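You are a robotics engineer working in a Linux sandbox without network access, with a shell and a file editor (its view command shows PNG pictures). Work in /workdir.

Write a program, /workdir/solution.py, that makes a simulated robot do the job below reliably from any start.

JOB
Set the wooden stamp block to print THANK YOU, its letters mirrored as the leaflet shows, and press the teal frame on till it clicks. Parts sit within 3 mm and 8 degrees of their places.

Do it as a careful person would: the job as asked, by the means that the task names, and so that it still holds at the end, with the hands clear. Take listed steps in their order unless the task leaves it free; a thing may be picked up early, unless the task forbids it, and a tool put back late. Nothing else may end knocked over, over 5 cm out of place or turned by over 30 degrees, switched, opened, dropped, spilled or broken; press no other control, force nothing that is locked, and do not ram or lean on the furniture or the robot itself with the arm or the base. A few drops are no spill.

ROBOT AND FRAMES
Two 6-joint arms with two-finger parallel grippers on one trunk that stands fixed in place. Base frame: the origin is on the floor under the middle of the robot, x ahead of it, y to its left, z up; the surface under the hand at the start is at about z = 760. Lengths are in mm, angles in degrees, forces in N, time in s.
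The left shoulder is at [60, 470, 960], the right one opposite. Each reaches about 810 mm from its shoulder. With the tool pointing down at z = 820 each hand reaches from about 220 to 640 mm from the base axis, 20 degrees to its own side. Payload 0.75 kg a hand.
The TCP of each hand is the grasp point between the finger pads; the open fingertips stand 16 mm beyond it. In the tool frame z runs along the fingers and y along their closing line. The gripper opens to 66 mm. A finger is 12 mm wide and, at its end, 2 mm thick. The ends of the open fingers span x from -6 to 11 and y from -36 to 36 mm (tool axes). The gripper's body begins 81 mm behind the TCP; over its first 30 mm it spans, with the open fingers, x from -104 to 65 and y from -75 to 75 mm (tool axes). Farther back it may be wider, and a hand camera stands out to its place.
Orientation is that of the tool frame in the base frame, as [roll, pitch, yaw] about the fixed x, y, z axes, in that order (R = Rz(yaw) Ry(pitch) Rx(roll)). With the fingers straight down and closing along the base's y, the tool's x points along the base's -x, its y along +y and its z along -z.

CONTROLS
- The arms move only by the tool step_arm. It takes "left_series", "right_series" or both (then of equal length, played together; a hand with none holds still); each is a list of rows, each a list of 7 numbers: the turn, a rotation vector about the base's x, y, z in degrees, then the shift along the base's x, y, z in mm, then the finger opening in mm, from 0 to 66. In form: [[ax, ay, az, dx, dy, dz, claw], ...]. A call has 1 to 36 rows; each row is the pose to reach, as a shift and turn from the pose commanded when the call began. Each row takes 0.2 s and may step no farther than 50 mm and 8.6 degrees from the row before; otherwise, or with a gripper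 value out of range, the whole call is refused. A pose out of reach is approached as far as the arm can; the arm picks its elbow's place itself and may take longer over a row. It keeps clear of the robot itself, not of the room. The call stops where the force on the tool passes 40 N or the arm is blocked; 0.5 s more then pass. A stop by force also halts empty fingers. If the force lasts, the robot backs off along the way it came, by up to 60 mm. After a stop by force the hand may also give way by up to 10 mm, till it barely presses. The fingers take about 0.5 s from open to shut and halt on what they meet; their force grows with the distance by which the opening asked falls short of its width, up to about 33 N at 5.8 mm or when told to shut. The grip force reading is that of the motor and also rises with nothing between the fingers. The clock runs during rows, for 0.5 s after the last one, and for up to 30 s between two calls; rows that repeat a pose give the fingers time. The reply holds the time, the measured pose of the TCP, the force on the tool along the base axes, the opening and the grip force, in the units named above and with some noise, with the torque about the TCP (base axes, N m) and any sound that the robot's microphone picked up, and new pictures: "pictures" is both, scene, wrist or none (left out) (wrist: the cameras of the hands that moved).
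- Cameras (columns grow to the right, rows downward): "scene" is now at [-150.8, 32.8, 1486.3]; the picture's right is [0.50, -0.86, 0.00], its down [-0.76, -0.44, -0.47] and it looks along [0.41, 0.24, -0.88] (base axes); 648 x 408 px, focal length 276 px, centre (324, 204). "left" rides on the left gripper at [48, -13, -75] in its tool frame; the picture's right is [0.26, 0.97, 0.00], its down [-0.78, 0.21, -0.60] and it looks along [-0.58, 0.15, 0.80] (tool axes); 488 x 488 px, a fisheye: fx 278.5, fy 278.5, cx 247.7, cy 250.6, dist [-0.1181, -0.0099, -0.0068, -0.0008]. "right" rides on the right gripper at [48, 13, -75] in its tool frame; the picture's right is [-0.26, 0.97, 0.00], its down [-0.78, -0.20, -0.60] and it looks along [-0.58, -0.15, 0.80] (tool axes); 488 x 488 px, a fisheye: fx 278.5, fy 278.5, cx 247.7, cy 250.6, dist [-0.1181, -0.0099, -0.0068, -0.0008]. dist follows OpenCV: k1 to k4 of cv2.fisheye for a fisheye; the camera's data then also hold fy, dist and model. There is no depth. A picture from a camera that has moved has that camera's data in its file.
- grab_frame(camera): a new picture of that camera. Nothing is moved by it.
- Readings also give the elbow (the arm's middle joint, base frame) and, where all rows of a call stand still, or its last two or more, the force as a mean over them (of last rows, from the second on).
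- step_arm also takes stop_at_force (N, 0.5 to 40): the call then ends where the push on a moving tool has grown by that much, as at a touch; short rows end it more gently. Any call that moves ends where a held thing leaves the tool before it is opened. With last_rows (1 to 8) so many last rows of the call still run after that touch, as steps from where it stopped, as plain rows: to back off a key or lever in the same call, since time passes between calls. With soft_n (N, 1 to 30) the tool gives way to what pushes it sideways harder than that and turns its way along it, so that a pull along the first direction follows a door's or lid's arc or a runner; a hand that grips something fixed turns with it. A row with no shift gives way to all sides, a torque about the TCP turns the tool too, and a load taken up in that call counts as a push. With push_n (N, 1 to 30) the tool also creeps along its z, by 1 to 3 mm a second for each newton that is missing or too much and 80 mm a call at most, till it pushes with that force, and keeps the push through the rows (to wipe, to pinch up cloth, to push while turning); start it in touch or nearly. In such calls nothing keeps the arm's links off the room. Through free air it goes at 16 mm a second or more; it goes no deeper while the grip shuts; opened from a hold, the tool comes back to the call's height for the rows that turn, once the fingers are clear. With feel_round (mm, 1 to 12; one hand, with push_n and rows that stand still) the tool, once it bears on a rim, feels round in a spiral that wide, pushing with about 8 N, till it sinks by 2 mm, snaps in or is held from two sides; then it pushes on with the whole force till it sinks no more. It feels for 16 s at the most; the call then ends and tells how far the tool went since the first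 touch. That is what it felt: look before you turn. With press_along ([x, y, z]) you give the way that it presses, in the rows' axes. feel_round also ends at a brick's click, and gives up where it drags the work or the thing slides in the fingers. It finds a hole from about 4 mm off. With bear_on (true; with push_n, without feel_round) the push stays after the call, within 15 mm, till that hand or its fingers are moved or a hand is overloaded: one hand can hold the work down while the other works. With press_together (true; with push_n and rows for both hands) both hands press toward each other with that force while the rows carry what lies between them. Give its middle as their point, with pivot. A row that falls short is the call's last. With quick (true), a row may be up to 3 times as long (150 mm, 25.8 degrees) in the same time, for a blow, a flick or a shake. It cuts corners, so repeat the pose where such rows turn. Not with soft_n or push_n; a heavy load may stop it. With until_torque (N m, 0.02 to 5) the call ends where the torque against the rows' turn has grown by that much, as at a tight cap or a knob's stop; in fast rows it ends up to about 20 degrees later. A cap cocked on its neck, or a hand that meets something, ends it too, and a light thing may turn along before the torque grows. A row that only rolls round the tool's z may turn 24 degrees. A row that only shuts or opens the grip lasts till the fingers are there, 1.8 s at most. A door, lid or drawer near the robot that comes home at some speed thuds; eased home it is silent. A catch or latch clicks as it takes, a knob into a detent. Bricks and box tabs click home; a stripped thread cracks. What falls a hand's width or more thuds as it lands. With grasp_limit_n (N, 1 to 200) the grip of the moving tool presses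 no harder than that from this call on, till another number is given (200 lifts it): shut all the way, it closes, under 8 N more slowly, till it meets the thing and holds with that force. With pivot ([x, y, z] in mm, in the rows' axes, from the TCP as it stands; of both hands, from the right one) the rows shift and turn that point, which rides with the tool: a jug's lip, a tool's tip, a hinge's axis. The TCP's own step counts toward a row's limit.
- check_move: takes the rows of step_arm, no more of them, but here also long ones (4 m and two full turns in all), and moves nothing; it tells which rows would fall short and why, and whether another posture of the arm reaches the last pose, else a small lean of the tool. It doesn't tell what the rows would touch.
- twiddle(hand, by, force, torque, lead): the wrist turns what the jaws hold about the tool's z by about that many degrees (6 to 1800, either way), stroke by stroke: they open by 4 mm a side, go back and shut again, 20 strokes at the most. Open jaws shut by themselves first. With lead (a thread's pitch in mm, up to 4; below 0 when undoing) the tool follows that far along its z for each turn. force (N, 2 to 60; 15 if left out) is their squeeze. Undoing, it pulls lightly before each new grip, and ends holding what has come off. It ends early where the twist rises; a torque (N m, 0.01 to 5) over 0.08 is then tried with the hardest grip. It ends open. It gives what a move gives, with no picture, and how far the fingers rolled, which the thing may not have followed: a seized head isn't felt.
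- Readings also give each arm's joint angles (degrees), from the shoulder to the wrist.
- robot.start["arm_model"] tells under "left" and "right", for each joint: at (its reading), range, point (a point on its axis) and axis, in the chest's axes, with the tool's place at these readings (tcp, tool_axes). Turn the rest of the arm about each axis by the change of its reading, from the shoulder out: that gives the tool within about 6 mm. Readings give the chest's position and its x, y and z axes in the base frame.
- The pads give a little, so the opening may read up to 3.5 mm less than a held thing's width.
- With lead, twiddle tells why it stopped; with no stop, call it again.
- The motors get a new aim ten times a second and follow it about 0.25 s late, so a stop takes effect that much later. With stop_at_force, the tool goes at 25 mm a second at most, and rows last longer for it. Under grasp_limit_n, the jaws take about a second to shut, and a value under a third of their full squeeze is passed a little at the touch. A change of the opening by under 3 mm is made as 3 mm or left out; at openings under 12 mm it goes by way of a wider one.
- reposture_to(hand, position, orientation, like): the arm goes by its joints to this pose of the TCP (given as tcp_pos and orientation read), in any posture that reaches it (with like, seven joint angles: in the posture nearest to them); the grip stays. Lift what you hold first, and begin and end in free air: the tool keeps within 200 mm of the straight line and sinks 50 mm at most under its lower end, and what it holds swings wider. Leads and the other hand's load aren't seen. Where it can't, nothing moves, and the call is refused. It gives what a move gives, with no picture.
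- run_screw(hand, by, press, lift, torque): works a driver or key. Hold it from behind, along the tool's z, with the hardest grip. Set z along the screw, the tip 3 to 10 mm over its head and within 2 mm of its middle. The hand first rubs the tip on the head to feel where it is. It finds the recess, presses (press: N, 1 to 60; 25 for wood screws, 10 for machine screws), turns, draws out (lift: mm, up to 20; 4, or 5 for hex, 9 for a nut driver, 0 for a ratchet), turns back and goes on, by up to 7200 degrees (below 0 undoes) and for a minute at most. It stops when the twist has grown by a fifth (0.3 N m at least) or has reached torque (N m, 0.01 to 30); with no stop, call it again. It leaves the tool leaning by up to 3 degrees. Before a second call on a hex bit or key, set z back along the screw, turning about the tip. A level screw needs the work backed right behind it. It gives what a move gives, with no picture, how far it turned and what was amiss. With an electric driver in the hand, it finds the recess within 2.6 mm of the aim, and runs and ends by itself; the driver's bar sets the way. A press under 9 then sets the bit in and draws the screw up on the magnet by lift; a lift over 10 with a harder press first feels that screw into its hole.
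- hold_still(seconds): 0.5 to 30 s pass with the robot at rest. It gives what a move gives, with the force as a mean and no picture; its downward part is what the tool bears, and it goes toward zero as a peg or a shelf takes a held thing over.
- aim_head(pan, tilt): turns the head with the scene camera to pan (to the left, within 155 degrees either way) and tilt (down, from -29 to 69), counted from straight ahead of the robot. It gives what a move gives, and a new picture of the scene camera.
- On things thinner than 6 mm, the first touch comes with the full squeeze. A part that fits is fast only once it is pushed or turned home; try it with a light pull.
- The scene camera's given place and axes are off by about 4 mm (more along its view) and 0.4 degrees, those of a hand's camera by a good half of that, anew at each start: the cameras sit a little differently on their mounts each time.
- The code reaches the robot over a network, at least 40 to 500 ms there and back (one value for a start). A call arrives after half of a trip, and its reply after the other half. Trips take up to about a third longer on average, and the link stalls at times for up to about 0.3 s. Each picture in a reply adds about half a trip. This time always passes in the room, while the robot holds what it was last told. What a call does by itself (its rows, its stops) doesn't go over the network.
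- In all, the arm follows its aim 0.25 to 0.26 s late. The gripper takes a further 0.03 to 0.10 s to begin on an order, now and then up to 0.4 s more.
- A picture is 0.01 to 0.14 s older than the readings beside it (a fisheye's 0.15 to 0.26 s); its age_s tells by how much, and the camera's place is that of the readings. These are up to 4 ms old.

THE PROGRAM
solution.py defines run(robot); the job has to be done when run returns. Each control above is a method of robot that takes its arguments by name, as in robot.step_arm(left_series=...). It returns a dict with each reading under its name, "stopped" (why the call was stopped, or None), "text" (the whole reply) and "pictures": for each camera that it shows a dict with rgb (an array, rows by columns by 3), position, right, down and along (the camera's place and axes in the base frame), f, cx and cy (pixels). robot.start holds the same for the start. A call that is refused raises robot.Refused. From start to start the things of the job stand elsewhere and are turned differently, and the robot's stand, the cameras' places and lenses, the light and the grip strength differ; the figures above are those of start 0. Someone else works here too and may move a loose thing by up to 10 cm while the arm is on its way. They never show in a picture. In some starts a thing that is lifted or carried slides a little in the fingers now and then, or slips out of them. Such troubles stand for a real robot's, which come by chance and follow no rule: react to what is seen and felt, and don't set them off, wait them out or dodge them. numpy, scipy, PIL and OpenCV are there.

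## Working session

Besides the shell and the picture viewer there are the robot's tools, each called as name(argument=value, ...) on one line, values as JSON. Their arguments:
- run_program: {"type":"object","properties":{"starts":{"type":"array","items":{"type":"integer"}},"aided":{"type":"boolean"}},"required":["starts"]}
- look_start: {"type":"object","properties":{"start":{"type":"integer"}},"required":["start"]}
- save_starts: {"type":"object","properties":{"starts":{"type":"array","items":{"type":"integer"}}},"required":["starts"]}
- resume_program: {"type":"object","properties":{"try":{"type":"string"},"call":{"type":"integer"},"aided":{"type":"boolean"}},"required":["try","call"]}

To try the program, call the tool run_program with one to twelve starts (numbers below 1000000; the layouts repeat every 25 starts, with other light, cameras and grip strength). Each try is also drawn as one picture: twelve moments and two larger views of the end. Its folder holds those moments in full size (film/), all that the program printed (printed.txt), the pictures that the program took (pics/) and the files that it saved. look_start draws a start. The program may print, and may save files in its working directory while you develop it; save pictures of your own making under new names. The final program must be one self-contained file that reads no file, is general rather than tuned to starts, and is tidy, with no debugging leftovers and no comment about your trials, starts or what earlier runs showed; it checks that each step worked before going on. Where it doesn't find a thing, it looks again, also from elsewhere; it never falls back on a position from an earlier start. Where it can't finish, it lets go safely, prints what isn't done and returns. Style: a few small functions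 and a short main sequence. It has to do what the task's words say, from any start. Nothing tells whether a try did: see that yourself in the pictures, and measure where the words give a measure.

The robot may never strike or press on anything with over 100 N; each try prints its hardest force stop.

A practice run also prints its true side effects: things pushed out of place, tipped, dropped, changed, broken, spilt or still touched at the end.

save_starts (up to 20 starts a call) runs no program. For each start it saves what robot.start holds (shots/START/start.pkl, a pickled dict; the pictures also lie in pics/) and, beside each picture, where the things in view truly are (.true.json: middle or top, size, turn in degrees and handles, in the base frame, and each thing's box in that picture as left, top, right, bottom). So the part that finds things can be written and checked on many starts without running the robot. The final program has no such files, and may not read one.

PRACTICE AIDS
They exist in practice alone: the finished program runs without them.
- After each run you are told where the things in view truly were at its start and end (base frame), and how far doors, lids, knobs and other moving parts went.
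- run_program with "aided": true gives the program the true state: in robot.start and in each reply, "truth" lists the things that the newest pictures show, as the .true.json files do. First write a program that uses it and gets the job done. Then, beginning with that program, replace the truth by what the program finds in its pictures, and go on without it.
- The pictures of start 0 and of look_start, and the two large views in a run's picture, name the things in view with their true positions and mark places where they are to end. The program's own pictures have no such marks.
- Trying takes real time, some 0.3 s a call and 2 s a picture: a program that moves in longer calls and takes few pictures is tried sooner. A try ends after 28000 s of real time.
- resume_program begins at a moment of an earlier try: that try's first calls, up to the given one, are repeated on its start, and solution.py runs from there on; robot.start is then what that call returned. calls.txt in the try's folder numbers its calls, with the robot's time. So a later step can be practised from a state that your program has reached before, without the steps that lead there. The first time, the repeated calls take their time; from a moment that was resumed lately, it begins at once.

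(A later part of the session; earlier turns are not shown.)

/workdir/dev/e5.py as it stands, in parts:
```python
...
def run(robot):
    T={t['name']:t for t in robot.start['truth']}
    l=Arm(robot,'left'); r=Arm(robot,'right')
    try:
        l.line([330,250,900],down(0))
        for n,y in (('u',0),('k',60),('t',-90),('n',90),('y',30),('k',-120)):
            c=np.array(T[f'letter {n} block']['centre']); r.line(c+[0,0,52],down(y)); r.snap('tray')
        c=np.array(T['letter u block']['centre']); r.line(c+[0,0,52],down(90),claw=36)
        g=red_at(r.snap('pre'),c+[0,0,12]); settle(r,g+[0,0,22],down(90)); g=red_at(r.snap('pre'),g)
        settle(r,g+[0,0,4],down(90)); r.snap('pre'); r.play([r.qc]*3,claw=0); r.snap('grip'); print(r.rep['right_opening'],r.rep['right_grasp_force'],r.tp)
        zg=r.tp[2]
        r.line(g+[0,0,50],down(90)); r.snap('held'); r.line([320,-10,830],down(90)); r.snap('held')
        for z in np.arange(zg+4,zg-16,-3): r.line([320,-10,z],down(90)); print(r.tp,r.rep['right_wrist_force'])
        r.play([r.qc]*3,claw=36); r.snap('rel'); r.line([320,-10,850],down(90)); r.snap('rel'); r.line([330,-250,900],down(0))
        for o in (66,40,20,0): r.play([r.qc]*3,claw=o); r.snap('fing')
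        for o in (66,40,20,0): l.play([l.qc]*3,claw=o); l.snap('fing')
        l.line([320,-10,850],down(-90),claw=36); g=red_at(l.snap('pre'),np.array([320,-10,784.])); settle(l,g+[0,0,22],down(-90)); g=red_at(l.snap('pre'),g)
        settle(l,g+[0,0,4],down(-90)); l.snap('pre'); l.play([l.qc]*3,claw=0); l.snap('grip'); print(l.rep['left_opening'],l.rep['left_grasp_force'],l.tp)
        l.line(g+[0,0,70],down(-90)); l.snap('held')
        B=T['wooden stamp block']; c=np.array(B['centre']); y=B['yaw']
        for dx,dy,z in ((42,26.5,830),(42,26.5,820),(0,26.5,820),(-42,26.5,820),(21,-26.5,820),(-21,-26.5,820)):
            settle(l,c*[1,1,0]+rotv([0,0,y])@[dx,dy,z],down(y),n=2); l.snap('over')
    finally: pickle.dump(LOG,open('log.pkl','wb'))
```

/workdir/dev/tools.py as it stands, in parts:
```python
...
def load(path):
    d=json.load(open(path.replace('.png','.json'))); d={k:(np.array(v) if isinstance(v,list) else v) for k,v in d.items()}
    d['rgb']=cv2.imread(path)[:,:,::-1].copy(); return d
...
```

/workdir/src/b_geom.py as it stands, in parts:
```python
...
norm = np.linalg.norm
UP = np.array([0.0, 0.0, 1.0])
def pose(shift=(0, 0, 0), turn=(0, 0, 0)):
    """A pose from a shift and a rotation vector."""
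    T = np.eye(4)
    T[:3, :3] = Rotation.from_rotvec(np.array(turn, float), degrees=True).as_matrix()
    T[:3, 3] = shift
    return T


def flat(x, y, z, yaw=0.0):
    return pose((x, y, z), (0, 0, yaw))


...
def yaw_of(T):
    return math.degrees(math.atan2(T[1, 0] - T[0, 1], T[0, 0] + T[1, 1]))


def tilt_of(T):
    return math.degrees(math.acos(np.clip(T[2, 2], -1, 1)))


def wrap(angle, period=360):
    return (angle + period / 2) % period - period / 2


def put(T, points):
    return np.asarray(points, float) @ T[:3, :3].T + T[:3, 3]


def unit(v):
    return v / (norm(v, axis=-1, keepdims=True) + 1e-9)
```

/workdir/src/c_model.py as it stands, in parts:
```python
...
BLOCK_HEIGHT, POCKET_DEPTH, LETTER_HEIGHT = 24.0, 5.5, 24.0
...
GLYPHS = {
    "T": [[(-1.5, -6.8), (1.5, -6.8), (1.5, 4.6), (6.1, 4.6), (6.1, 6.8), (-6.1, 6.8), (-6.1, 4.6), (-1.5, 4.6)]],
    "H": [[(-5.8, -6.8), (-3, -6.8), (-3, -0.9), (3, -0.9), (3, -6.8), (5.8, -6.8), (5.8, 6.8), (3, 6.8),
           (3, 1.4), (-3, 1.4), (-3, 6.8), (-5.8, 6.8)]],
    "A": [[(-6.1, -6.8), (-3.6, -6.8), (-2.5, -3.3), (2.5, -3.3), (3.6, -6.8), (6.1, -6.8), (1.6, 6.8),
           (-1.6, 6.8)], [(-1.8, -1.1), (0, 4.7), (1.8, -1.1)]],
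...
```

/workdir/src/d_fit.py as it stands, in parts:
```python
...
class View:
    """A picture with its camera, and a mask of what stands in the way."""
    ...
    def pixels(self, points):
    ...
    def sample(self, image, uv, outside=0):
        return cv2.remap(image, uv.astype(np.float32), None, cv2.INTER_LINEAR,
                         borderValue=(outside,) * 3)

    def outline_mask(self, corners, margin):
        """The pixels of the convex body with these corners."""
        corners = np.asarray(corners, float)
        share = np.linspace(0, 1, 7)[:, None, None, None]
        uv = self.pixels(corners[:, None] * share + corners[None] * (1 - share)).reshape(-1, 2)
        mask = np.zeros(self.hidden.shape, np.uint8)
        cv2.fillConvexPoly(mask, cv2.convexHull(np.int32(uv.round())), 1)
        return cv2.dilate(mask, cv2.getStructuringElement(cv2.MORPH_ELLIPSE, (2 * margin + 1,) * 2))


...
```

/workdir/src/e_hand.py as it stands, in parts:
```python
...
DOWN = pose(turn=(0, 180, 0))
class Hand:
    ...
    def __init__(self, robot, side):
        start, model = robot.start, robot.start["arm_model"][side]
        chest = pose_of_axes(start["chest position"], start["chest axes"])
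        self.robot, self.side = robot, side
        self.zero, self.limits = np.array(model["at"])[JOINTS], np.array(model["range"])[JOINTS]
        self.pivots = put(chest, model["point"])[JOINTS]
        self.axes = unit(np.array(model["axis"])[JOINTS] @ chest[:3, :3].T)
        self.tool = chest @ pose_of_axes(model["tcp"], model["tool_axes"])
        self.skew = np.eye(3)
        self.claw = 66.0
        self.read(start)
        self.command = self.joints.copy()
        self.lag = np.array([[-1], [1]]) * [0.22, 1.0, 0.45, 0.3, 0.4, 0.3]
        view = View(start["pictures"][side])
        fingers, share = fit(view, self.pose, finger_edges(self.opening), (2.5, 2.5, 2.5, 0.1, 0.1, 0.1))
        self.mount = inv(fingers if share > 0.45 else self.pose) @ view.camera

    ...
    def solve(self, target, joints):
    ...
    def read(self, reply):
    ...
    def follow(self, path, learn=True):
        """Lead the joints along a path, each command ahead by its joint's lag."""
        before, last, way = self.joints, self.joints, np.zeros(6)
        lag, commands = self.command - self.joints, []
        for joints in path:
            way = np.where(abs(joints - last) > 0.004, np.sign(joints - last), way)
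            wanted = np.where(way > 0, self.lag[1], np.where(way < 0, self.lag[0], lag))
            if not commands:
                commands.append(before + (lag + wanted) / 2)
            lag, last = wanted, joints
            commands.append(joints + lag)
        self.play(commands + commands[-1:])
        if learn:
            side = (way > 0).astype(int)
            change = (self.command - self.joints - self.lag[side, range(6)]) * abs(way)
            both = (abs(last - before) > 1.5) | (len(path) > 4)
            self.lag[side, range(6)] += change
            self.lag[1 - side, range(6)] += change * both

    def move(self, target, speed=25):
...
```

```bash
cd /workdir; cat > /tmp/t.py <<'E'
import pickle,numpy as np,sys
np.set_printoptions(precision=2, suppress=True, linewidth=200,formatter={'float':lambda x:f'{x:5.2f}'})
L=pickle.load(open(sys.argv[1]+'/log.pkl','rb'))
for e in L[int(sys.argv[2]):int(sys.argv[3])]:
    print(e['n'],'want',(e['goal']-e['q0'])[[0,1,2,4]],'got',(e['q']-e['q0'])[[0,1,2,4]],'push',(e['c']-e['q0'])[[0,1,2,4]],'lag',(e['c']-e['q'])[[0,1,2,4]])
E
python3 /tmp/t.py runs/010_start0 18 62
```

```text
3 want [ 0.08 -3.74 -2.20  5.44] got [ 0.07 -3.33 -2.50  6.19] push [ 0.60 -5.79 -1.90  4.26] lag [ 0.54 -2.46  0.60 -1.93]
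5 want [ 4.49  4.10 -4.70 -0.26] got [ 4.48  3.65 -4.68 -0.88] push [ 5.02  3.63 -4.10 -2.88] lag [ 0.55 -0.02  0.58 -2.00]
2 want [-0.09  1.64  1.55 -2.16] got [-0.01  1.78  1.22 -2.02] push [ 0.33  1.62  2.66 -4.16] lag [ 0.35 -0.15  1.44 -2.14]
1 want [-0.02 -0.07  0.23  0.00] got [-0.02  0.03  0.03  0.25] push [ 0.32 -2.22  1.67 -2.14] lag [ 0.34 -2.24  1.64 -2.39]
1 want [-0.01  0.25  0.81 -1.31] got [-0.03  0.01  1.25 -1.40] push [ 0.33  0.10  2.45 -3.44] lag [ 0.35  0.09  1.20 -2.04]
1 want [ 0.00  0.20 -0.36  0.00] got [-0.04  0.43 -0.05  0.13] push [ 0.35  0.29  0.56 -2.04] lag [ 0.39 -0.14  0.61 -2.18]
2 want [ 0.03 -0.17 -0.41  0.00] got [ 0.06 -0.05 -0.40 -0.02] push [ 0.57 -2.41  0.20 -2.18] lag [ 0.52 -2.37  0.60 -2.16]
1 want [ 0.07 -0.12  0.00  0.00] got [ 0.01  0.02 -0.47  0.14] push [ 0.59 -2.49  0.60 -2.16] lag [ 0.57 -2.51  1.07 -2.30]
1 want [ 0.04 -0.08  0.35  0.00] got [ 0.05 -0.05  0.10 -0.36] push [ 0.62 -2.59  1.55 -2.30] lag [ 0.57 -2.53  1.46 -1.94]
2 want [-0.01 -0.19  0.55  0.00] got [-0.01 -0.18  0.27  0.48] push [ 0.34 -2.73  2.01 -1.94] lag [ 0.35 -2.55  1.74 -2.42]
1 want [-0.07  0.21 -0.13  0.00] got [-0.01 -0.08  0.04 -0.37] push [ 0.27  0.07  0.47 -2.42] lag [ 0.28  0.16  0.43 -2.05]
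1 want [-0.06  0.12  0.14  0.00] got [-0.06  0.04  0.76  0.05] push [ 0.22  0.27  1.88 -2.05] lag [ 0.28  0.23  1.12 -2.10]
2 want [ 0.04  0.46 -0.79  0.00] got [ 0.09  0.59 -0.70  0.02] push [ 0.61  0.69 -0.37 -2.10] lag [ 0.52  0.10  0.34 -2.12]
3 want [-0.08 -3.17 -2.90  5.63] got [-0.15 -3.27 -2.97  6.05] push [ 0.20 -5.72 -2.56  4.18] lag [ 0.35 -2.44  0.41 -1.87]
6 want [ 1.77  0.84  1.53 -2.60] got [ 1.60  0.83  1.88 -3.48] push [ 2.29  1.05  2.73 -5.06] lag [ 0.69  0.21  0.85 -1.59]
1 want [ 0.35  1.44  0.80 -1.71] got [ 0.23  1.45  0.97 -1.92] push [ 1.03  1.65  1.65 -3.30] lag [ 0.80  0.20  0.68 -1.38]
2 want [ 0.02  0.76 -0.30  0.00] got [ 0.08  0.61 -0.22  0.19] push [ 0.83  0.96 -0.24 -1.38] lag [ 0.75  0.35 -0.02 -1.57]
1 want [-0.06  0.24 -0.24  0.00] got [ 0.01  0.24 -0.22 -0.02] push [ 0.45  0.60 -0.27 -1.57] lag [ 0.45  0.36 -0.05 -1.55]
1 want [-0.07  0.00  0.00  0.00] got [-0.01  0.05 -0.10  0.04] push [ 0.38  0.36 -0.05 -1.55] lag [ 0.39  0.30  0.05 -1.60]
1 want [-0.05 -0.04  0.05  0.00] got [ 0.02 -0.24 -0.10 -0.10] push [ 0.34 -2.48  0.73 -1.60] lag [ 0.32 -2.24  0.83 -1.50]
2 want [-0.05  0.16  0.24  0.00] got [-0.02  0.10  0.61 -0.05] push [ 0.26  0.52  1.07 -1.50] lag [ 0.29  0.41  0.46 -1.45]
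1 want [-0.07  0.04 -0.34  0.00] got [-0.03  0.19 -0.19  0.14] push [ 0.22  0.45 -0.38 -1.45] lag [ 0.25  0.26 -0.19 -1.60]
1 want [-0.03 -0.09 -0.26  0.00] got [-0.03 -0.05 -0.97  0.22] push [ 0.22 -2.32 -0.45 -1.60] lag [ 0.25 -2.27  0.52 -1.81]
2 want [ 0.02  0.06  0.53  0.00] got [ 0.23  0.08  0.45 -0.37] push [ 0.77  0.32  0.99 -1.81] lag [ 0.54  0.24  0.54 -1.45]
2 want [-0.26  0.18  0.24  0.00] got [-0.32  0.10  0.15  0.11] push [-0.01  0.42  0.78 -1.45] lag [ 0.31  0.31  0.63 -1.56]
3 want [ 0.20 -3.34 -2.05  4.75] got [-0.01 -3.30 -1.83  5.58] push [ 0.74 -5.61 -1.53  3.96] lag [ 0.75 -2.31  0.30 -1.62]
33 want [-0.10  0.02  2.40 -3.53] got [ 0.72 -1.22  3.22 -5.71] push [ 0.65 -2.29  2.82 -5.74] lag [-0.07 -1.07 -0.40 -0.02]
2 want [-0.07  2.31  1.03 -0.72] got [ 0.44  1.29  1.16 -0.76] push [ 0.24  2.58  0.63 -0.74] lag [-0.19  1.29 -0.53  0.02]
1 want [-0.50  1.01 -0.13  0.04] got [-0.25  1.07  0.24  0.15] push [-0.70  2.30 -0.64  0.61] lag [-0.44  1.23 -0.88  0.46]
2 want [-0.30  0.00 -0.46  0.00] got [-0.43  0.23  0.02  0.07] push [-0.74  1.23 -1.33  0.46] lag [-0.31  1.00 -1.35  0.39]
2 want [ 0.12 -0.20 -0.53  0.00] got [ 0.91  0.06 -1.02  0.45] push [ 0.87 -1.50 -1.88  0.39] lag [-0.04 -1.56 -0.85 -0.06]
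3 want [-0.79 -0.04  0.12  0.00] got [-0.59 -0.14  0.02 -0.19] push [-1.10 -1.60 -0.41 -0.06] lag [-0.50 -1.46 -0.43  0.13]
1 want [-0.18  0.00  0.25  0.00] got [-0.35 -0.05  0.42 -0.14] push [-0.68 -1.46 -0.17  0.13] lag [-0.33 -1.41 -0.60  0.26]
1 want [ 0.10  0.00 -0.06  0.00] got [ 0.07 -0.03 -0.04  0.06] push [ 0.06 -1.41 -0.91  0.26] lag [-0.02 -1.39 -0.87  0.20]
1 want [ 0.18  0.38  0.60 -1.23] got [ 0.33  0.33  0.62 -1.33] push [ 0.16  1.61  0.00 -1.22] lag [-0.17  1.28 -0.62  0.11]
1 want [-0.12  0.00  0.05  0.00] got [-0.01  0.08  0.10 -0.09] push [-0.45  1.28 -0.57  0.11] lag [-0.44  1.20 -0.67  0.20]
1 want [-0.10 -0.12  0.02  0.00] got [-0.11 -0.32  0.27 -0.27] push [-0.54 -1.58 -0.65  0.20] lag [-0.43 -1.27 -0.91  0.46]
1 want [ 0.03  0.07 -0.02  0.00] got [ 0.01  0.21  0.17  0.15] push [-0.14  1.35 -0.90  0.46] lag [-0.16  1.14 -1.07  0.32]
1 want [-0.03 -0.07 -0.32  0.00] got [-0.13 -0.04 -0.36  0.20] push [-0.46 -1.34 -1.38  0.32] lag [-0.33 -1.30 -1.03  0.12]
1 want [ 0.08  0.06 -0.12  0.00] got [-0.04  0.12 -0.15 -0.07] push [-0.07  1.20 -1.15  0.12] lag [-0.04  1.08 -1.00  0.19]
1 want [ 0.11 -0.09  0.08  0.00] got [ 0.17  0.01 -0.13  0.19] push [ 0.07 -1.40 -0.83  0.19] lag [-0.10 -1.41 -0.71 -0.00]
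1 want [ 0.00 -0.02  0.05  0.00] got [-0.00 -0.04 -0.01 -0.15] push [-0.10 -1.42 -0.66 -0.00] lag [-0.10 -1.38 -0.65  0.14]
2 want [-0.02  0.33  0.04  0.00] got [-0.10  0.33  0.21 -0.33] push [-0.35  1.41 -0.61  0.14] lag [-0.25  1.08 -0.82  0.47]
3 want [ 0.05 -3.07 -3.02  6.09] got [ 0.07 -2.77 -2.95  6.11] push [-0.05 -4.45 -4.02  6.55] lag [-0.13 -1.68 -1.07  0.44]
```

```bash
cd /workdir; cat dev/e3.py dev/e4.py; ls runs/007_start0 runs/008_start0; cat > /tmp/t.py <<'E'
import pickle,numpy as np,sys
np.set_printoptions(precision=2, suppress=True, linewidth=200,formatter={'float':lambda x:f'{x:5.2f}'})
L=pickle.load(open(sys.argv[1]+'/log.pkl','rb'))
print(len(L), [ (k,len(list(g))) for k,g in __import__('itertools').groupby(str(e['tag']) for e in L)][:40])
E
python3 /tmp/t.py runs/007_start0
```

```text
def run(robot):
    a=Arm(robot,'left')
    try:
        a.line([400,200,900],down(0),tag='pre'); a.play([a.qc]*3,tag='pre')
        a.sync([400,200,900],down(0))
        a.line([430,160,830],down(0),tag='pre')
        for j,st in enumerate([0.1,0.25,0.2,0.2,0.2,0.2]):
            for sg,n in ((1,6),(-1,12),(1,12),(-1,6)):
                for i in range(n): a.play([a.qc+np.eye(6)[j]*sg*st],tag=f'j{j}')
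        a.line([330,100,830],down(0),claw=0,tag='pre')
        for z in range(790,750,-3): a.line([330,100,z],down(0),tag='touch')
        for z in range(751,800,4): a.line([330,100,z],down(0),tag='touch')
        a.line([330,100,760],down(0),speed=3,stop_at_force=4,tag='stop'); print(a.rep['text'][:300])
        for i in range(3): a.play([a.qc]*2,tag='stop')
        a.line([330,100,800],down(0),tag='stop')
    finally: pickle.dump(LOG,open('log.pkl','wb'))
def run(robot):
    a=Arm(robot,'left'); rng=np.random.default_rng(0)
    try:
        c=np.array([450,160,850.]); R=down(20)
        a.line(c,R,tag='pre',claw=14)
        W=np.array([0.9,-3.5,-1.2,1.2,2.5,1.2])
        for m in 'ABCDEF':
            E=[];D=[]
            for i in range(11):
                p=c+rng.uniform(-1.2,1.2,3); qt=a.ik(p,R,a.qc)
                up=a.ik(p+[0,0,30],R,qt)-qt
                if m=='A': qs=[qt+up*f for f in (.6,1,1,1,.66,.33,0,0,0)]
                if m=='B': qs=[qt+W*f for f in (.6,1,1,1,.66,.33,0,0,0)]
                if m=='C': qs=[qt+W*f for f in (.6,1,1,1,.7,.5,.4,.3,.2,.15,.1,.05,0,0,0)]
                if m=='D':
                    w=np.array([.25,1.25,.4,.35,.4,.3])
                    qs=[qt+w*f*(-1)**k for k,f in enumerate(np.linspace(2.2,0.3,16)) for _ in range(2)]+[qt]*2
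                if m=='E':
                    tg=np.cross([0,0,1],(c-[60,470,0])*[1,1,0]); tg/=np.linalg.norm(tg); rd=np.cross(tg,[0,0,1])
                    u=a.ik(p+[0,0,30]+tg*8+rd*8,R,qt)-qt
                    qs=[qt+u*f for f in (.6,1,1,1,.7,.5,.3,.15,0,0,0)]
                if m=='F': qs=[qt+W*f for f in (.6,1,1,1,0,0,0)]
                a.play(qs,tag=m); p1=a.tp.copy(); R1=a.tR; e=np.r_[p1-p,vec(R1@R.T)]
                a.line(p-[0,0,4],R,speed=2,tag=m+'d'); d=a.tp-p1
                if i: E.append(e); D.append(d)
            print(m,'mean',np.mean(E,0),'sd',np.std(E,0),'desc',np.mean(D,0),np.std(D,0))
    finally: pickle.dump(LOG,open('log.pkl','wb'))
runs/007_start0:
calls.txt
film
film.png
log.pkl
pics
printed.txt
solution.py

runs/008_start0:
calls.txt
film
film.png
log.pkl
pics
printed.txt
solution.py
68 [('', 1), ('pre', 1), ('A', 1), ('Ad', 1), ('A', 1), ('Ad', 1), ('A', 1), ('Ad', 1), ('A', 1), ('Ad', 1), ('A', 1), ('Ad', 1), ('A', 1), ('Ad', 1), ('A', 1), ('Ad', 1), ('A', 1), ('Ad', 1), ('A', 1), ('Ad', 1), ('A', 1), ('Ad', 1), ('A', 1), ('Ad', 1), ('B', 1), ('Bd', 1), ('B', 1), ('Bd', 1), ('B', 1), ('Bd', 1), ('B', 1), ('Bd', 1), ('B', 1), ('Bd', 1), ('B', 1), ('Bd', 1), ('B', 1), ('Bd', 1), ('B', 1), ('Bd', 1)]
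```

```bash
cd /workdir; ls runs/006_start0; cat > /tmp/t.py <<'E'
import pickle,numpy as np,sys
np.set_printoptions(precision=2, suppress=True, linewidth=200,formatter={'float':lambda x:f'{x:5.2f}'})
L=pickle.load(open('runs/006_start0/log.pkl','rb'))
for j in (1,2,4):
    S=[e for e in L if e['tag']==f'j{j}']
    for a,b in list(zip(S,S[1:]))[3:26]: print(j,'dc %5.2f'%(b['qc']-a['qc'])[j],'dq',b['q']-a['q'],'lag',b['qc']-b['q'])
E
python3 /tmp/t.py
```

```text
calls.txt
film
film.png
log.pkl
pics
printed.txt
solution.py
1 dc  0.25 dq [-0.00  0.49 -0.10 -0.00  0.39 -0.02] lag [-0.11 -0.45 -0.23 -0.09 -0.35  0.16]
1 dc  0.25 dq [-0.01  0.08  0.00 -0.00 -0.08 -0.01] lag [-0.10 -0.28 -0.23 -0.09 -0.27  0.16]
1 dc -0.25 dq [-0.01 -0.01  0.02 -0.00 -0.01 -0.01] lag [-0.09 -0.52 -0.25 -0.09 -0.26  0.17]
1 dc -0.25 dq [-0.02  0.03 -0.05 -0.00  0.02 -0.01] lag [-0.08 -0.79 -0.20 -0.09 -0.28  0.19]
1 dc -0.25 dq [ 0.01  0.06 -0.07 -0.06 -0.21  0.05] lag [-0.09 -1.10 -0.13 -0.03 -0.08  0.14]
1 dc -0.25 dq [-0.00 -0.01  0.05 -0.00 -0.03 -0.00] lag [-0.09 -1.34 -0.18 -0.03 -0.04  0.14]
1 dc -0.25 dq [-0.04 -0.02  0.02  0.07  0.08 -0.07] lag [-0.05 -1.56 -0.20 -0.10 -0.12  0.22]
1 dc -0.25 dq [-0.01  0.04 -0.07 -0.18  0.16  0.08] lag [-0.05 -1.85 -0.14  0.07 -0.28  0.14]
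1 dc -0.25 dq [ 0.03 -0.04  0.03 -0.07 -0.07  0.16] lag [-0.07 -2.06 -0.17  0.14 -0.21 -0.02]
1 dc -0.25 dq [-0.03 -0.03  0.02  0.09 -0.05 -0.07] lag [-0.04 -2.28 -0.19  0.06 -0.16  0.05]
1 dc -0.25 dq [ 0.03 -0.04 -0.09 -0.00  0.12 -0.07] lag [-0.07 -2.49 -0.10  0.06 -0.29  0.12]
1 dc -0.25 dq [-0.01 -0.07  0.06 -0.04 -0.35  0.02] lag [-0.06 -2.66 -0.16  0.10  0.06  0.10]
1 dc -0.25 dq [ 0.01 -0.08 -0.11  0.00  0.19  0.01] lag [-0.07 -2.83 -0.06  0.10 -0.13  0.09]
1 dc -0.25 dq [-0.00 -0.40  0.13 -0.04 -0.08  0.02] lag [-0.07 -2.68 -0.18  0.15 -0.05  0.07]
1 dc  0.25 dq [-0.01  0.00 -0.06  0.01 -0.09 -0.01] lag [-0.06 -2.43 -0.13  0.13  0.04  0.08]
1 dc  0.25 dq [-0.01 -0.03  0.07  0.15  0.12  0.01] lag [-0.05 -2.15 -0.19 -0.02 -0.08  0.07]
1 dc  0.25 dq [-0.00 -0.05  0.06  0.01 -0.16 -0.01] lag [-0.05 -1.85 -0.26 -0.03  0.08  0.07]
1 dc  0.25 dq [-0.01  0.02 -0.02 -0.00 -0.00 -0.01] lag [-0.04 -1.62 -0.23 -0.03  0.08  0.08]
1 dc  0.25 dq [ 0.01 -0.05  0.06  0.00 -0.02  0.01] lag [-0.05 -1.33 -0.30 -0.03  0.10  0.07]
1 dc  0.25 dq [-0.02  0.01  0.08  0.01 -0.24 -0.02] lag [-0.03 -1.09 -0.38 -0.05  0.33  0.10]
1 dc  0.25 dq [ 0.03 -0.01  0.02 -0.09  0.05  0.07] lag [-0.06 -0.83 -0.40  0.04  0.28  0.03]
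1 dc  0.25 dq [-0.03  0.04 -0.06  0.06  0.23 -0.06] lag [-0.03 -0.63 -0.34 -0.02  0.05  0.09]
1 dc  0.25 dq [-0.00 -0.00 -0.02  0.07  0.09 -0.04] lag [-0.03 -0.37 -0.33 -0.09 -0.05  0.13]
2 dc  0.20 dq [-0.01 -0.02  0.22  0.06  0.02 -0.04] lag [-0.01 -1.65  0.05  0.02 -0.03  0.00]
2 dc  0.20 dq [ 0.01 -0.06  0.40 -0.01 -0.21  0.02] lag [-0.03 -1.59 -0.15  0.04  0.18 -0.01]
2 dc -0.20 dq [-0.03  0.02 -0.04  0.07  0.09 -0.07] lag [ 0.00 -1.62 -0.31 -0.04  0.09  0.05]
2 dc -0.20 dq [ 0.02  0.01 -0.03 -0.10  0.23  0.07] lag [-0.02 -1.63 -0.48  0.06 -0.14 -0.01]
2 dc -0.20 dq [ 0.01 -0.03 -0.14  0.06 -0.39 -0.00] lag [-0.03 -1.59 -0.54  0.01  0.25 -0.01]
2 dc -0.20 dq [ 0.04  0.01 -0.03 -0.07 -0.06  0.08] lag [-0.07 -1.61 -0.72  0.08  0.31 -0.09]
2 dc -0.20 dq [-0.02 -0.06 -0.07 -0.00  0.13 -0.02] lag [-0.06 -1.55 -0.84  0.08  0.18 -0.07]
2 dc -0.20 dq [-0.02 -0.06 -0.45  0.03  0.23 -0.03] lag [-0.03 -1.49 -0.59  0.05 -0.05 -0.04]
2 dc -0.20 dq [-0.00  0.03 -0.12 -0.00  0.09 -0.00] lag [-0.03 -1.52 -0.67  0.05 -0.14 -0.04]
2 dc -0.20 dq [-0.04  0.03 -0.38  0.03  0.06 -0.05] lag [ 0.01 -1.55 -0.49  0.02 -0.20  0.01]
2 dc -0.20 dq [ 0.06  0.00 -0.25 -0.14  0.10  0.13] lag [-0.05 -1.56 -0.44  0.17 -0.30 -0.12]
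2 dc -0.20 dq [ 0.02  0.02 -0.17  0.28 -0.18 -0.11] lag [-0.07 -1.57 -0.47 -0.11 -0.12 -0.01]
2 dc -0.20 dq [-0.02 -0.02 -0.03 -0.07 -0.03  0.02] lag [-0.04 -1.55 -0.64 -0.03 -0.09 -0.02]
2 dc -0.20 dq [ 0.01 -0.06 -0.28 -0.04 -0.01  0.04] lag [-0.06 -1.49 -0.56  0.01 -0.08 -0.06]
2 dc  0.20 dq [ 0.00  0.02 -0.10  0.00  0.08  0.00] lag [-0.06 -1.51 -0.25  0.01 -0.16 -0.06]
2 dc  0.20 dq [-0.00 -0.03  0.07  0.01 -0.18 -0.01] lag [-0.06 -1.48 -0.12 -0.00  0.02 -0.05]
2 dc  0.20 dq [-0.00 -0.00  0.05 -0.00 -0.05 -0.00] lag [-0.05 -1.47  0.02 -0.00  0.07 -0.05]
2 dc  0.20 dq [ 0.00  0.04  0.16 -0.03  0.09  0.02] lag [-0.06 -1.51  0.07  0.03 -0.02 -0.07]
2 dc  0.20 dq [-0.00 -0.04  0.09 -0.00 -0.06 -0.00] lag [-0.06 -1.47  0.17  0.03  0.04 -0.06]
2 dc  0.20 dq [-0.01  0.00  0.69  0.03 -0.19 -0.03] lag [-0.04 -1.47 -0.32 -0.01  0.23 -0.03]
2 dc  0.20 dq [ 0.02 -0.02  0.27 -0.01 -0.10  0.02] lag [-0.06 -1.45 -0.38  0.01  0.33 -0.05]
2 dc  0.20 dq [-0.00 -0.02  0.04 -0.00 -0.02 -0.00] lag [-0.06 -1.43 -0.23  0.01  0.35 -0.05]
2 dc  0.20 dq [ 0.00  0.02 -0.02 -0.01  0.14  0.01] lag [-0.06 -1.45 -0.01  0.02  0.22 -0.06]
4 dc  0.20 dq [ 0.00  0.01 -0.05  0.00  0.03  0.00] lag [-0.02 -1.22 -0.16 -0.12  0.25 -0.14]
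4 dc  0.20 dq [ 0.02 -0.02  0.04 -0.09  0.05  0.06] lag [-0.04 -1.20 -0.20 -0.03  0.40 -0.20]
4 dc -0.20 dq [-0.03  0.11 -0.17  0.06  0.28 -0.06] lag [-0.00 -1.31 -0.03 -0.09 -0.08 -0.14]
4 dc -0.20 dq [ 0.01 -0.03 -0.09  0.00  0.13  0.01] lag [-0.01 -1.27  0.06 -0.09 -0.41 -0.15]
4 dc -0.20 dq [ 0.02 -0.02  0.01 -0.07 -0.07  0.06] lag [-0.03 -1.25  0.05 -0.02 -0.54 -0.20]
4 dc -0.20 dq [-0.04 -0.01 -0.00  0.08 -0.05 -0.08] lag [ 0.00 -1.24  0.05 -0.10 -0.69 -0.13]
4 dc -0.20 dq [-0.03  0.03 -0.07  0.14 -0.59 -0.08] lag [ 0.03 -1.27  0.12 -0.24 -0.30 -0.04]
4 dc -0.20 dq [-0.00  0.03 -0.01 -0.07 -0.10  0.03] lag [ 0.03 -1.30  0.12 -0.17 -0.40 -0.07]
4 dc -0.20 dq [-0.01 -0.01  0.02 -0.00 -0.01 -0.01] lag [ 0.04 -1.29  0.10 -0.17 -0.59 -0.07]
4 dc -0.20 dq [ 0.02 -0.04  0.07 -0.29 -0.34  0.07] lag [ 0.02 -1.24  0.03  0.13 -0.46 -0.14]
4 dc -0.20 dq [ 0.02 -0.03  0.20  0.14 -0.80 -0.05] lag [ 0.00 -1.22 -0.16 -0.02  0.14 -0.09]
4 dc -0.20 dq [-0.01 -0.00  0.02 -0.00 -0.02 -0.01] lag [ 0.01 -1.22 -0.19 -0.02 -0.04 -0.08]
4 dc -0.20 dq [-0.00 -0.00  0.00  0.00 -0.00  0.10] lag [ 0.01 -1.22 -0.19 -0.02 -0.24 -0.18]
4 dc -0.20 dq [-0.01  0.00 -0.03 -0.00  0.02 -0.01] lag [ 0.02 -1.22 -0.16 -0.02 -0.46 -0.17]
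4 dc  0.20 dq [-0.04  0.01 -0.05  0.09 -0.03 -0.08] lag [ 0.06 -1.23 -0.11 -0.11 -0.23 -0.09]
4 dc  0.20 dq [-0.00 -0.01  0.05  0.00 -0.03 -0.00] lag [ 0.06 -1.22 -0.16 -0.11  0.00 -0.09]
4 dc  0.20 dq [ 0.02  0.01 -0.00 -0.09  0.05  0.06] lag [ 0.04 -1.23 -0.16 -0.02  0.15 -0.15]
4 dc  0.20 dq [-0.00 -0.02  0.04 -0.00 -0.02 -0.00] lag [ 0.04 -1.21 -0.20 -0.02  0.37 -0.15]
4 dc  0.20 dq [ 0.00 -0.01  0.19 -0.03  0.10  0.01] lag [ 0.04 -1.20 -0.39  0.01  0.47 -0.16]
4 dc  0.20 dq [ 0.00  0.04 -0.04 -0.03  0.27  0.01] lag [ 0.03 -1.25 -0.36  0.04  0.40 -0.18]
4 dc  0.20 dq [-0.05 -0.05  0.06  0.06  0.21  0.02] lag [ 0.08 -1.19 -0.42 -0.02  0.39 -0.19]
4 dc  0.20 dq [ 0.02  0.03 -0.03 -0.03  0.28 -0.17] lag [ 0.06 -1.23 -0.38  0.01  0.31 -0.03]
4 dc  0.20 dq [ 0.04 -0.03  0.08 -0.03  0.23  0.05] lag [ 0.02 -1.20 -0.47  0.04  0.28 -0.08]
```

```bash
cd /workdir; cat > /tmp/t.py <<'E'
import pickle,numpy as np,sys
np.set_printoptions(precision=2, suppress=True, linewidth=200,formatter={'float':lambda x:f'{x:5.2f}'})
for st in (0,1):
  L=pickle.load(open(f'runs/010_start{st}/log.pkl','rb'))
  idx=[i for i,e in enumerate(L) if e['n']>3]+[len(L)]
  for a,b in zip(idx,idx[1:]):
    S=L[a:b]; lag=np.array([e['c']-e['q'] for e in S]); up=np.array([e['goal'][1]>e['q0'][1] for e in S])
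    print(st,len(S),'j6 %4d'%S[0]['q'][5],'mean',lag.mean(0),'sd',lag.std(0),'sh +%.2f %.2f'%(np.median(lag[up,1]),np.median(lag[~up,1])))
for s in range(8):
    S=pickle.load(open(f'shots/{s}/start.pkl','rb')); print(S['left_tcp_pos'],S['left_orientation'],S['right_tcp_pos'],S['right_orientation'])
E
python3 /tmp/t.py
```

```text
0 19 j6  -62 mean [ 0.49 -0.89  0.52 -1.30 -1.60  1.10] sd [ 0.17  1.18  0.38  0.11  0.21  0.23] sh +0.25 -2.12
0 13 j6  -76 mean [ 0.42 -1.11  0.97 -1.16 -2.13  0.88] sd [ 0.11  1.24  0.48  0.09  0.16  0.17] sh +0.09 -2.48
0 12 j6  -57 mean [ 0.48 -0.35  0.38 -1.23 -1.56  1.05] sd [ 0.20  1.11  0.34  0.10  0.10  0.10] sh +0.29 -2.25
0 18 j6   79 mean [-0.22 -0.26 -0.80  0.74  0.21 -0.55] sd [ 0.15  1.28  0.24  0.07  0.17  0.16] sh +1.14 -1.39
0 14 j6   -1 mean [ 0.37 -0.35 -0.62 -0.96 -0.10  0.81] sd [ 0.17  1.11  0.35  0.12  0.12  0.18] sh +1.16 -1.17
0 6 j6    4 mean [ 0.24 -0.12 -0.97 -0.64  0.39  0.40] sd [ 0.18  1.21  0.67  0.08  0.42  0.20] sh +1.13 -1.28
0 1 j6    4 mean [ 0.22  0.68 -1.67 -0.78  0.30  0.51] sd [ 0.00  0.00  0.00  0.00  0.00  0.00] sh +0.68 nan
0 12 j6    4 mean [ 0.26 -0.46 -1.24 -0.69  0.49  0.44] sd [ 0.11  1.40  0.30  0.03  0.23  0.12] sh +0.88 -1.80
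0 19 j6   55 mean [ 0.00 -0.43 -1.37  0.24  0.68 -0.12] sd [ 0.14  1.33  0.42  0.07  0.28  0.16] sh +1.38 -1.42
0 19 j6   41 mean [ 0.06 -0.28 -1.15  0.04  0.67 -0.03] sd [ 0.16  1.30  0.40  0.06  0.14  0.12] sh +1.06 -1.52
0 16 j6   53 mean [-0.10 -0.09 -1.07  0.33  0.57 -0.11] sd [ 0.19  1.20  0.31  0.10  0.18  0.13] sh +1.15 -1.24
0 19 j6  -41 mean [ 0.64 -0.86  0.02 -1.30 -0.86  1.16] sd [ 0.21  1.25  0.39  0.09  0.18  0.19] sh +0.44 -2.02
0 19 j6   66 mean [-0.14  0.04 -1.04  0.62  0.38 -0.44] sd [ 0.13  1.33  0.60  0.10  0.25  0.12] sh +1.32 -1.32
0 18 j6   54 mean [-0.09  0.24 -1.36  0.33  0.71 -0.16] sd [ 0.18  1.27  0.23  0.06  0.20  0.12] sh +1.28 -1.29
1 16 j6  -62 mean [ 0.56 -1.12  1.18 -1.43 -2.41  1.19] sd [ 0.18  1.05  0.39  0.08  0.13  0.19] sh +0.09 -1.98
1 19 j6  -75 mean [ 0.43 -1.00  1.36 -1.10 -2.73  0.89] sd [ 0.18  1.04  0.33  0.10  0.22  0.15] sh +-0.22 -2.30
1 19 j6  -57 mean [ 0.57 -1.10  1.22 -1.35 -2.26  1.09] sd [ 0.15  1.13  0.34  0.09  0.24  0.09] sh +0.03 -2.21
1 19 j6   79 mean [-0.28 -0.08 -0.54  0.70  0.08 -0.58] sd [ 0.16  1.18  0.45  0.11  0.16  0.15] sh +1.07 -1.29
1 16 j6   -1 mean [ 0.39 -0.14 -0.12 -1.22 -0.50  1.05] sd [ 0.18  1.04  0.50  0.11  0.22  0.24] sh +0.89 -1.16
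1 12 j6    5 mean [ 0.38 -0.80 -0.36 -0.92 -0.09  0.50] sd [ 0.10  1.29  0.39  0.09  0.26  0.11] sh +0.69 -1.97
1 19 j6   54 mean [-0.04 -0.28 -1.00  0.10  0.60 -0.03] sd [ 0.16  1.22  0.34  0.10  0.29  0.21] sh +1.06 -1.47
1 17 j6   41 mean [ 0.08 -0.07 -0.81 -0.20  0.42  0.16] sd [ 0.18  1.26  0.37  0.13  0.20  0.20] sh +1.15 -1.33
1 15 j6   54 mean [-0.06 -0.20 -0.65  0.11  0.32 -0.11] sd [ 0.17  1.24  0.41  0.09  0.23  0.09] sh +1.10 -1.34
1 19 j6  -40 mean [ 0.59 -0.77  0.77 -1.40 -1.47  0.99] sd [ 0.14  1.25  0.47  0.13  0.21  0.18] sh +0.30 -2.20
1 18 j6   66 mean [-0.19 -0.02 -0.92  0.39  0.42 -0.40] sd [ 0.19  1.14  0.31  0.10  0.16  0.14] sh +1.09 -1.18
1 17 j6   54 mean [-0.08  0.28 -1.07  0.11  0.56 -0.09] sd [ 0.17  1.08  0.50  0.14  0.28  0.18] sh +1.01 -1.14
[368.9, 196.8, 1023.5] [179.5, -0.5, -180.0] [393.5, -140.9, 977.2] [-179.5, -0.5, -179.9]
[336.3, 110.5, 977.0] [179.4, -0.5, -180.0] [357.5, -217.5, 1034.6] [-179.7, -0.4, -179.8]
[316.7, 158.7, 1036.3] [179.5, -0.4, 179.9] [336.4, -108.7, 1034.1] [-179.6, -0.4, -180.0]
[341.5, 95.3, 1045.3] [179.3, -0.4, -180.0] [309.0, -173.0, 1083.8] [-179.5, -0.3, -179.9]
[376.3, 181.7, 1009.5] [179.6, -0.5, 179.9] [324.2, -142.3, 1038.3] [-179.7, -0.4, -179.9]
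[377.4, 179.9, 1009.5] [179.5, -0.6, 179.9] [388.6, -152.8, 976.7] [-179.5, -0.7, 180.0]
[332.8, 122.1, 1035.0] [179.3, -0.5, 179.9] [378.4, -177.2, 978.2] [-179.6, -0.5, -179.9]
[365.5, 203.6, 1029.1] [179.6, -0.5, 179.9] [333.7, -114.9, 977.3] [-179.4, -0.6, -179.9]
numpy/_core/fromnumeric.py:3860: RuntimeWarning: Mean of empty slice.
  return _methods._mean(a, axis=axis, dtype=dtype,
numpy/_core/_methods.py:144: RuntimeWarning: invalid value encountered in scalar divide
  ret = ret.dtype.type(ret / rcount)
```

View /workdir/runs/010_start0/film.png

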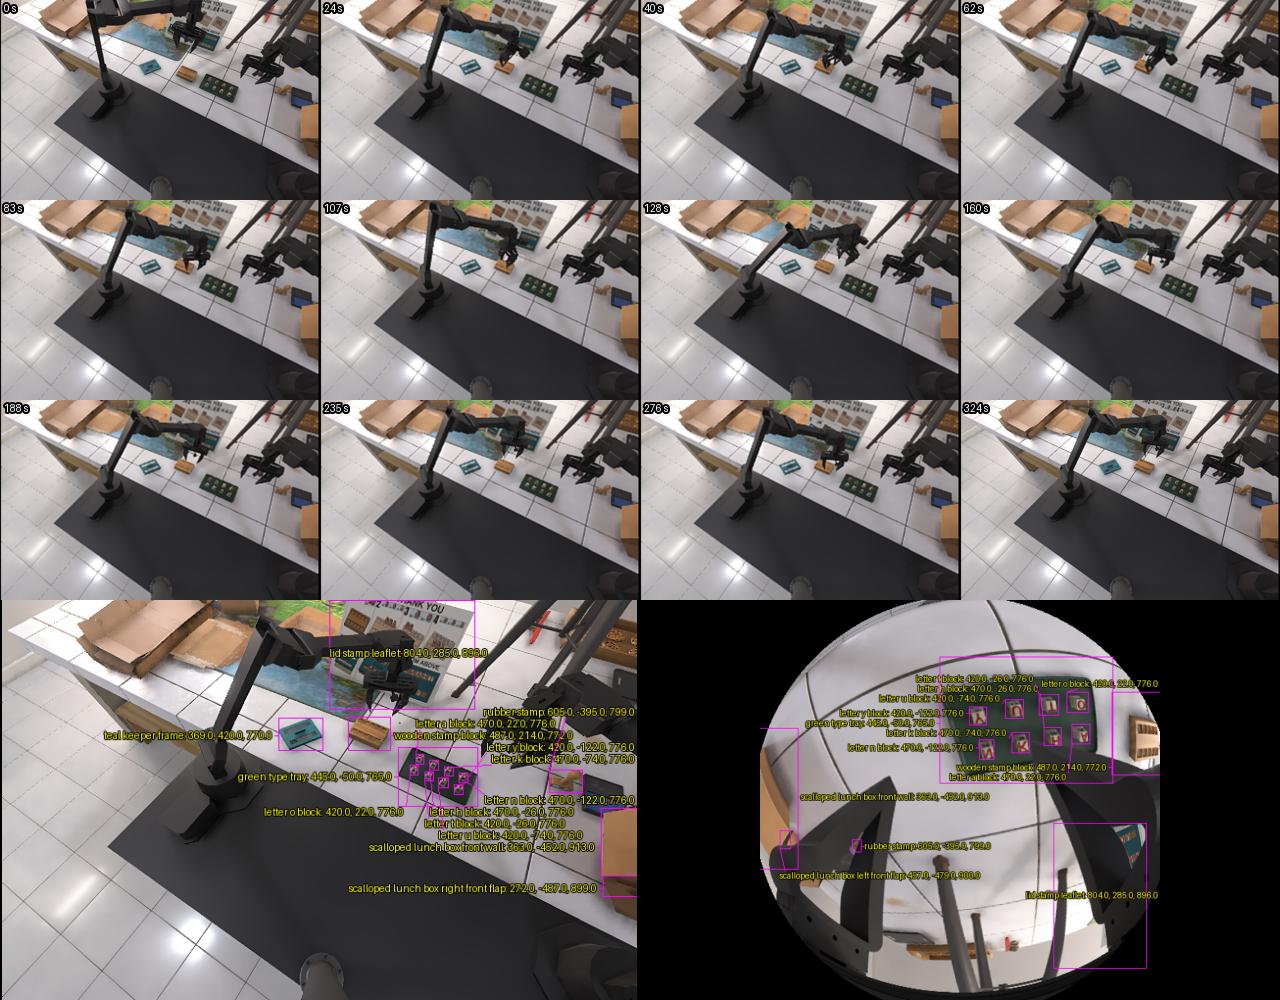

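```bash
cd /workdir/src; python3 - <<'E'
s=open('e_hand.py').read()
s=s.replace("""        self.command = self.joints.copy()
        self.lag = np.array([[-1], [1]]) * [0.22, 1.0, 0.45, 0.3, 0.4, 0.3]
""","""        upright = flat(*self.pose[:3, 3], yaw_of(self.pose @ DOWN)) @ DOWN
        self.command = self.solve(upright if tilt_of(self.pose @ DOWN) < 2 else self.pose, self.joints)
        self.lag = np.array([[-1], [1]]) * [0.16, 1.1, 0.25, 0.12, 0.2, 0.12]
""")
s=s.replace("""            both = (abs(last - before) > 1.5) | (len(path) > 4)
            self.lag[side, range(6)] += change
            self.lag[1 - side, range(6)] += change * both
""","""            self.lag[side, range(6)] += 0.55 * change
            self.lag[1 - side, range(6)] += np.array([0.4, 0.2, 0.5, 0.5, 0.5, 0.5]) * change
""")
open('e_hand.py','w').write(s)
s=open('d_fit.py').read()
s=s.replace('''    def outline_mask(''','''    def plan(self, centre, half, step):
        """The level plane through centre as seen from above: colours, what is seen, places."""
        ticks = np.arange(-half, half + step / 2, step)
        places = np.dstack([*np.meshgrid(ticks, ticks), np.zeros((len(ticks),) * 2)]) + centre
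        uv = self.pixels(places)
        colours = self.sample(self.rgb, uv)
        return colours, (self.sample(self.hidden, uv, 1) < 0.5) & (colours.max(2) > 8), places

    def outline_mask(''')
open('d_fit.py','w').write(s)
E
cat > f_find.py <<'E'

# ---------------------------------------------------------------- finding things

def is_wood(r, g, b):
    return (r > 1.55 * b + 6) & (r > 1.15 * g) & (g > 1.12 * b)


def is_teal(r, g, b):
    return (g > 1.5 * r + 6) & (b > 0.85 * g) & (b < 1.4 * g)


def is_green(r, g, b):
    return (g > 1.15 * r + 2) & (b < 1.02 * g) & (g < 130)


def redness(colours):
    return colours @ (1, -1.6, 0.6) / (colours[..., 0] + 30)


def slabs(view, centre, half, test, size):
    """Likely poses of a rectangle of one colour at the height of centre, the best first."""
    colours, seen, places = view.plan(centre, half, 3)
    votes = np.float32(np.where(test(*colours.transpose(2, 0, 1)), 1, -1) * seen)
    reach = int(norm(size) / 6) + 8
    x, y = np.mgrid[-reach:reach + 1, -reach:reach + 1][::-1] * 3.0
    scores, yaws = [], np.arange(0, 180, 5)
    for cos, sin in zip(np.cos(np.radians(yaws)), np.sin(np.radians(yaws))):
        outside = np.maximum(abs(x * cos + y * sin) - size[0] / 2, abs(y * cos - x * sin) - size[1] / 2)
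        inside, ring = outside < 0, (outside > 0) & (outside < 20)
        kernel = np.float32(inside / inside.sum() - 0.5 * ring / ring.sum())
        scores.append(cv2.filter2D(votes, -1, kernel, borderType=cv2.BORDER_CONSTANT))
    score, found = np.max(scores, 0), []
    while score.max() > 0.45 and len(found) < 3:
        at = np.unravel_index(score.argmax(), score.shape)
        found.append(flat(*places[at], yaws[np.argmax(np.array(scores)[:, at[0], at[1]])]))
        score[norm(places - places[at], axis=2) < 50] = 0
    return found


def centred(patches):
    patches = np.reshape(patches, (len(patches), -1))
    return unit(patches - patches.mean(1, keepdims=True))


def glyph_patch(parts, yaw):
    image = np.zeros((115, 115), np.float32)
    polygons = [put(flat(0, 0, 0, yaw), [(x, y, 0) for x, y in part])[:, :2] for part in parts]
    cv2.fillPoly(image, [np.int32((p * 5 + 57).round()) for p in polygons], 1)
    return cv2.GaussianBlur(image, (0, 0), 3)[2::5, 2::5]


GLYPH_YAWS = np.arange(0, 360, 10)
GLYPH_PATCHES = centred([glyph_patch(parts, yaw) for parts in GLYPHS.values() for yaw in GLYPH_YAWS])


def read_glyph(view, spot):
    """For each letter, how well it matches the red mark at spot, and its pose if it is that letter."""
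    grid = np.dstack([*np.meshgrid(*[np.arange(-11, 12.0)] * 2), np.zeros((23, 23))])
    trials = [(spot + (x, y, 0), scale) for x in np.linspace(-2.4, 2.4, 7) for y in np.linspace(-2.4, 2.4, 7)
              for scale in (0.88, 1, 1.13)]
    uv = view.pixels(np.vstack([place + grid * scale for place, scale in trials]))
    patches = np.maximum(redness(view.sample(view.rgb, uv)), 0).reshape(len(trials), -1)
    match = (centred(patches) @ GLYPH_PATCHES.T).reshape(len(trials), len(GLYPHS), -1)
    readings = {}
    for name, scores in zip(GLYPHS, match.transpose(1, 0, 2)):
        trial, yaw = np.unravel_index(scores.argmax(), scores.shape)
        readings[name] = scores.max(), flat(*trials[trial][0] - LETTER_HEIGHT * UP, GLYPH_YAWS[yaw])
    return readings


def red_marks(view, centre, half):
    """Middles of the red marks of about a glyph's size, taken to lie at the height of centre."""
    colours, seen, places = view.plan(centre, half, 1)
    red = cv2.GaussianBlur(np.float32(redness(colours)), (0, 0), 0.8) * seen
    count, labels, stats, _ = cv2.connectedComponentsWithStats(
        cv2.morphologyEx(np.uint8(red > 0.17), cv2.MORPH_CLOSE, np.ones((3, 3))))
    marks = []
    for label in range(1, count):
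        if stats[label, 4] >= 12 and stats[label, 2:4].max() < 28:
            points = np.float32(places[labels == label][:, :2])
            marks.append(np.r_[cv2.minEnclosingCircle(points)[0], centre[2]])
    return marks

E
cat > /tmp/t.py <<'E'
import sys; sys.path.insert(0,'/workdir/dev')
from lib import *
class R: pass
def truth(st): return {t['name']:t for t in json.load(open(f'/workdir/shots/{st}/pics/000_scene.true.json'))['things']}
for st in range(25):
    S=pickle.load(open(f'/workdir/shots/{st}/start.pkl','rb')); T=truth(st)
    for f in ('left','right'): T.update({t['name']:t for t in json.load(open(f'/workdir/shots/{st}/pics/000_{f}.true.json'))['things']})
    v=View(S['pictures']['scene']); out=[]
    for n,test,size,z in (('wooden stamp block',is_wood,(118,88),778),('teal keeper frame',is_teal,(125,95),767),('green type tray',is_green,(220,130),766)):
        c=slabs(v,np.array([450,100,z]),450,test,size)
        t=T[n]; out.append([ (int(norm(x[:2,3]-t['centre'][:2])),int(wrap(yaw_of(x)-t['yaw'],180))) for x in c])
    b=T['wooden stamp block']; B=flat(*b['centre'],b['yaw'])
    d=max(norm(put(B,(x,y,0))[:2]-(60,470)) for x in (-42,42) for y in (-26,26))
    a=T['letter a block']['centre']
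    print(st,out,'far pocket %d'%d,'A: right %d left %d'%(norm(np.array(a[:2])-(60,-470)),norm(np.array(a[:2])-(60,470))),S['chest position'],[n for n in T if not any(k in n for k in ('letter','lunch','wooden','teal','green'))])
E
time python3 /tmp/t.py
```

```text
0 [[(4, 0)], [(511, 37)], [(5, 0)]] far pocket 527 A: right 640 left 607 [-0.1, -0.0, 960.1] ['rubber stamp']
1 [[(8, -2), (50, 3), (54, -2)], [(10, 3)], [(8, 0)]] far pocket 541 A: right 602 left 645 [0.1, 0.0, 960.0] ['rubber stamp']
2 [[(5, 1), (48, -4), (52, 1)], [(12, 1)], [(3, 0), (48, 0), (54, 0)]] far pocket 538 A: right 640 left 607 [-0.1, 0.0, 960.0] []
3 [[(7, 0), (494, -40), (57, -5)], [(4, 1)], [(4, 0)]] far pocket 547 A: right 602 left 645 [-0.1, -0.0, 959.9] []
4 [[(12, 0), (40, 0), (63, 0)], [(9, 4)], [(6, 4), (49, -1)]] far pocket 568 A: right 640 left 608 [-0.0, 0.1, 960.0] []
5 [[(3, 0)], [(4, -1), (477, 3)], [(1, 0)]] far pocket 498 A: right 640 left 607 [0.0, 0.2, 960.0] ['rubber stamp']
6 [[(7, 1), (45, 1), (58, 1)], [(14, 0)], [(8, 0)]] far pocket 516 A: right 640 left 607 [-0.1, 0.1, 959.8] ['rubber stamp']
7 [[(9, 6)], [(14, 0)], [(15, 1), (464, -59)]] far pocket 499 A: right 636 left 610 [-0.0, -0.0, 960.0] ['rubber stamp']
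8 [[(3, 0)], [], []] far pocket 498 A: right 640 left 607 [-0.0, 0.3, 960.1] []
9 [[(13, -1), (44, -1)], [], []] far pocket 534 A: right 640 left 610 [0.1, 0.1, 960.2] []
10 [[(5, -1), (46, -1), (55, -1)], [(7, 0)], [(5, 0)]] far pocket 546 A: right 640 left 607 [-0.0, -0.1, 960.0] []
11 [[(12, 2)], [(27, -1)], [(12, 1), (55, 1)]] far pocket 580 A: right 638 left 609 [0.1, 0.1, 960.0] []
12 [[(12, 0), (40, -5)], [(20, 1)], [(10, 0), (58, 0), (45, 0)]] far pocket 557 A: right 640 left 607 [-0.1, 0.1, 960.0] []
13 [[(7, 1), (45, -4)], [], [(10, -1)]] far pocket 539 A: right 645 left 600 [0.0, -0.1, 960.0] []
14 [[(14, -3), (39, 2)], [(15, 1)], [(14, 0)]] far pocket 561 A: right 602 left 645 [0.3, 0.0, 960.0] []
15 [[(7, -3)], [], [(1, 0)]] far pocket 600 A: right 640 left 607 [0.2, 0.1, 960.1] []
16 [[(7, -1), (44, -6), (58, -6)], [], []] far pocket 533 A: right 640 left 607 [0.1, -0.1, 960.0] ['rubber stamp']
17 [[(8, -3)], [(9, 1)], [(11, 0), (50, 0), (54, 0)]] far pocket 528 A: right 567 left 684 [0.0, -0.0, 960.0] ['rubber stamp']
18 [[(8, 0)], [(2, 0)], [(4, 0), (48, 0)]] far pocket 508 A: right 650 left 604 [-0.0, 0.0, 960.2] []
19 [[(13, 2), (53, -3), (51, 2)], [(12, -5)], [(10, 0)]] far pocket 505 A: right 640 left 607 [0.0, -0.1, 959.9] []
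20 [[(10, 2)], [(12, -3)], [(9, 0)]] far pocket 561 A: right 640 left 607 [-0.1, 0.1, 960.1] ['rubber stamp']
21 [[(2, 0), (569, -55), (573, 65)], [(5, 1)], [(2, 1), (50, 1)]] far pocket 566 A: right 577 left 680 [0.0, -0.0, 960.0] ['rubber stamp']
22 [[(8, -1), (42, 4), (57, 4)], [(8, 3)], [(11, 0)]] far pocket 576 A: right 640 left 607 [0.1, 0.0, 959.9] ['rubber stamp']
23 [[(8, 1), (550, 6), (521, 16)], [(8, 4)], [(421, -56), (471, -31), (525, -26)]] far pocket 587 A: right 573 left 682 [0.0, 0.1, 960.0] []
24 [[(5, -1), (46, -1), (55, -1)], [(3, -2)], [(5, 0), (48, 0)]] far pocket 542 A: right 639 left 610 [-0.0, -0.0, 960.1] []
real	0m14.723s
user	0m14.361s
sys	0m0.428s
```

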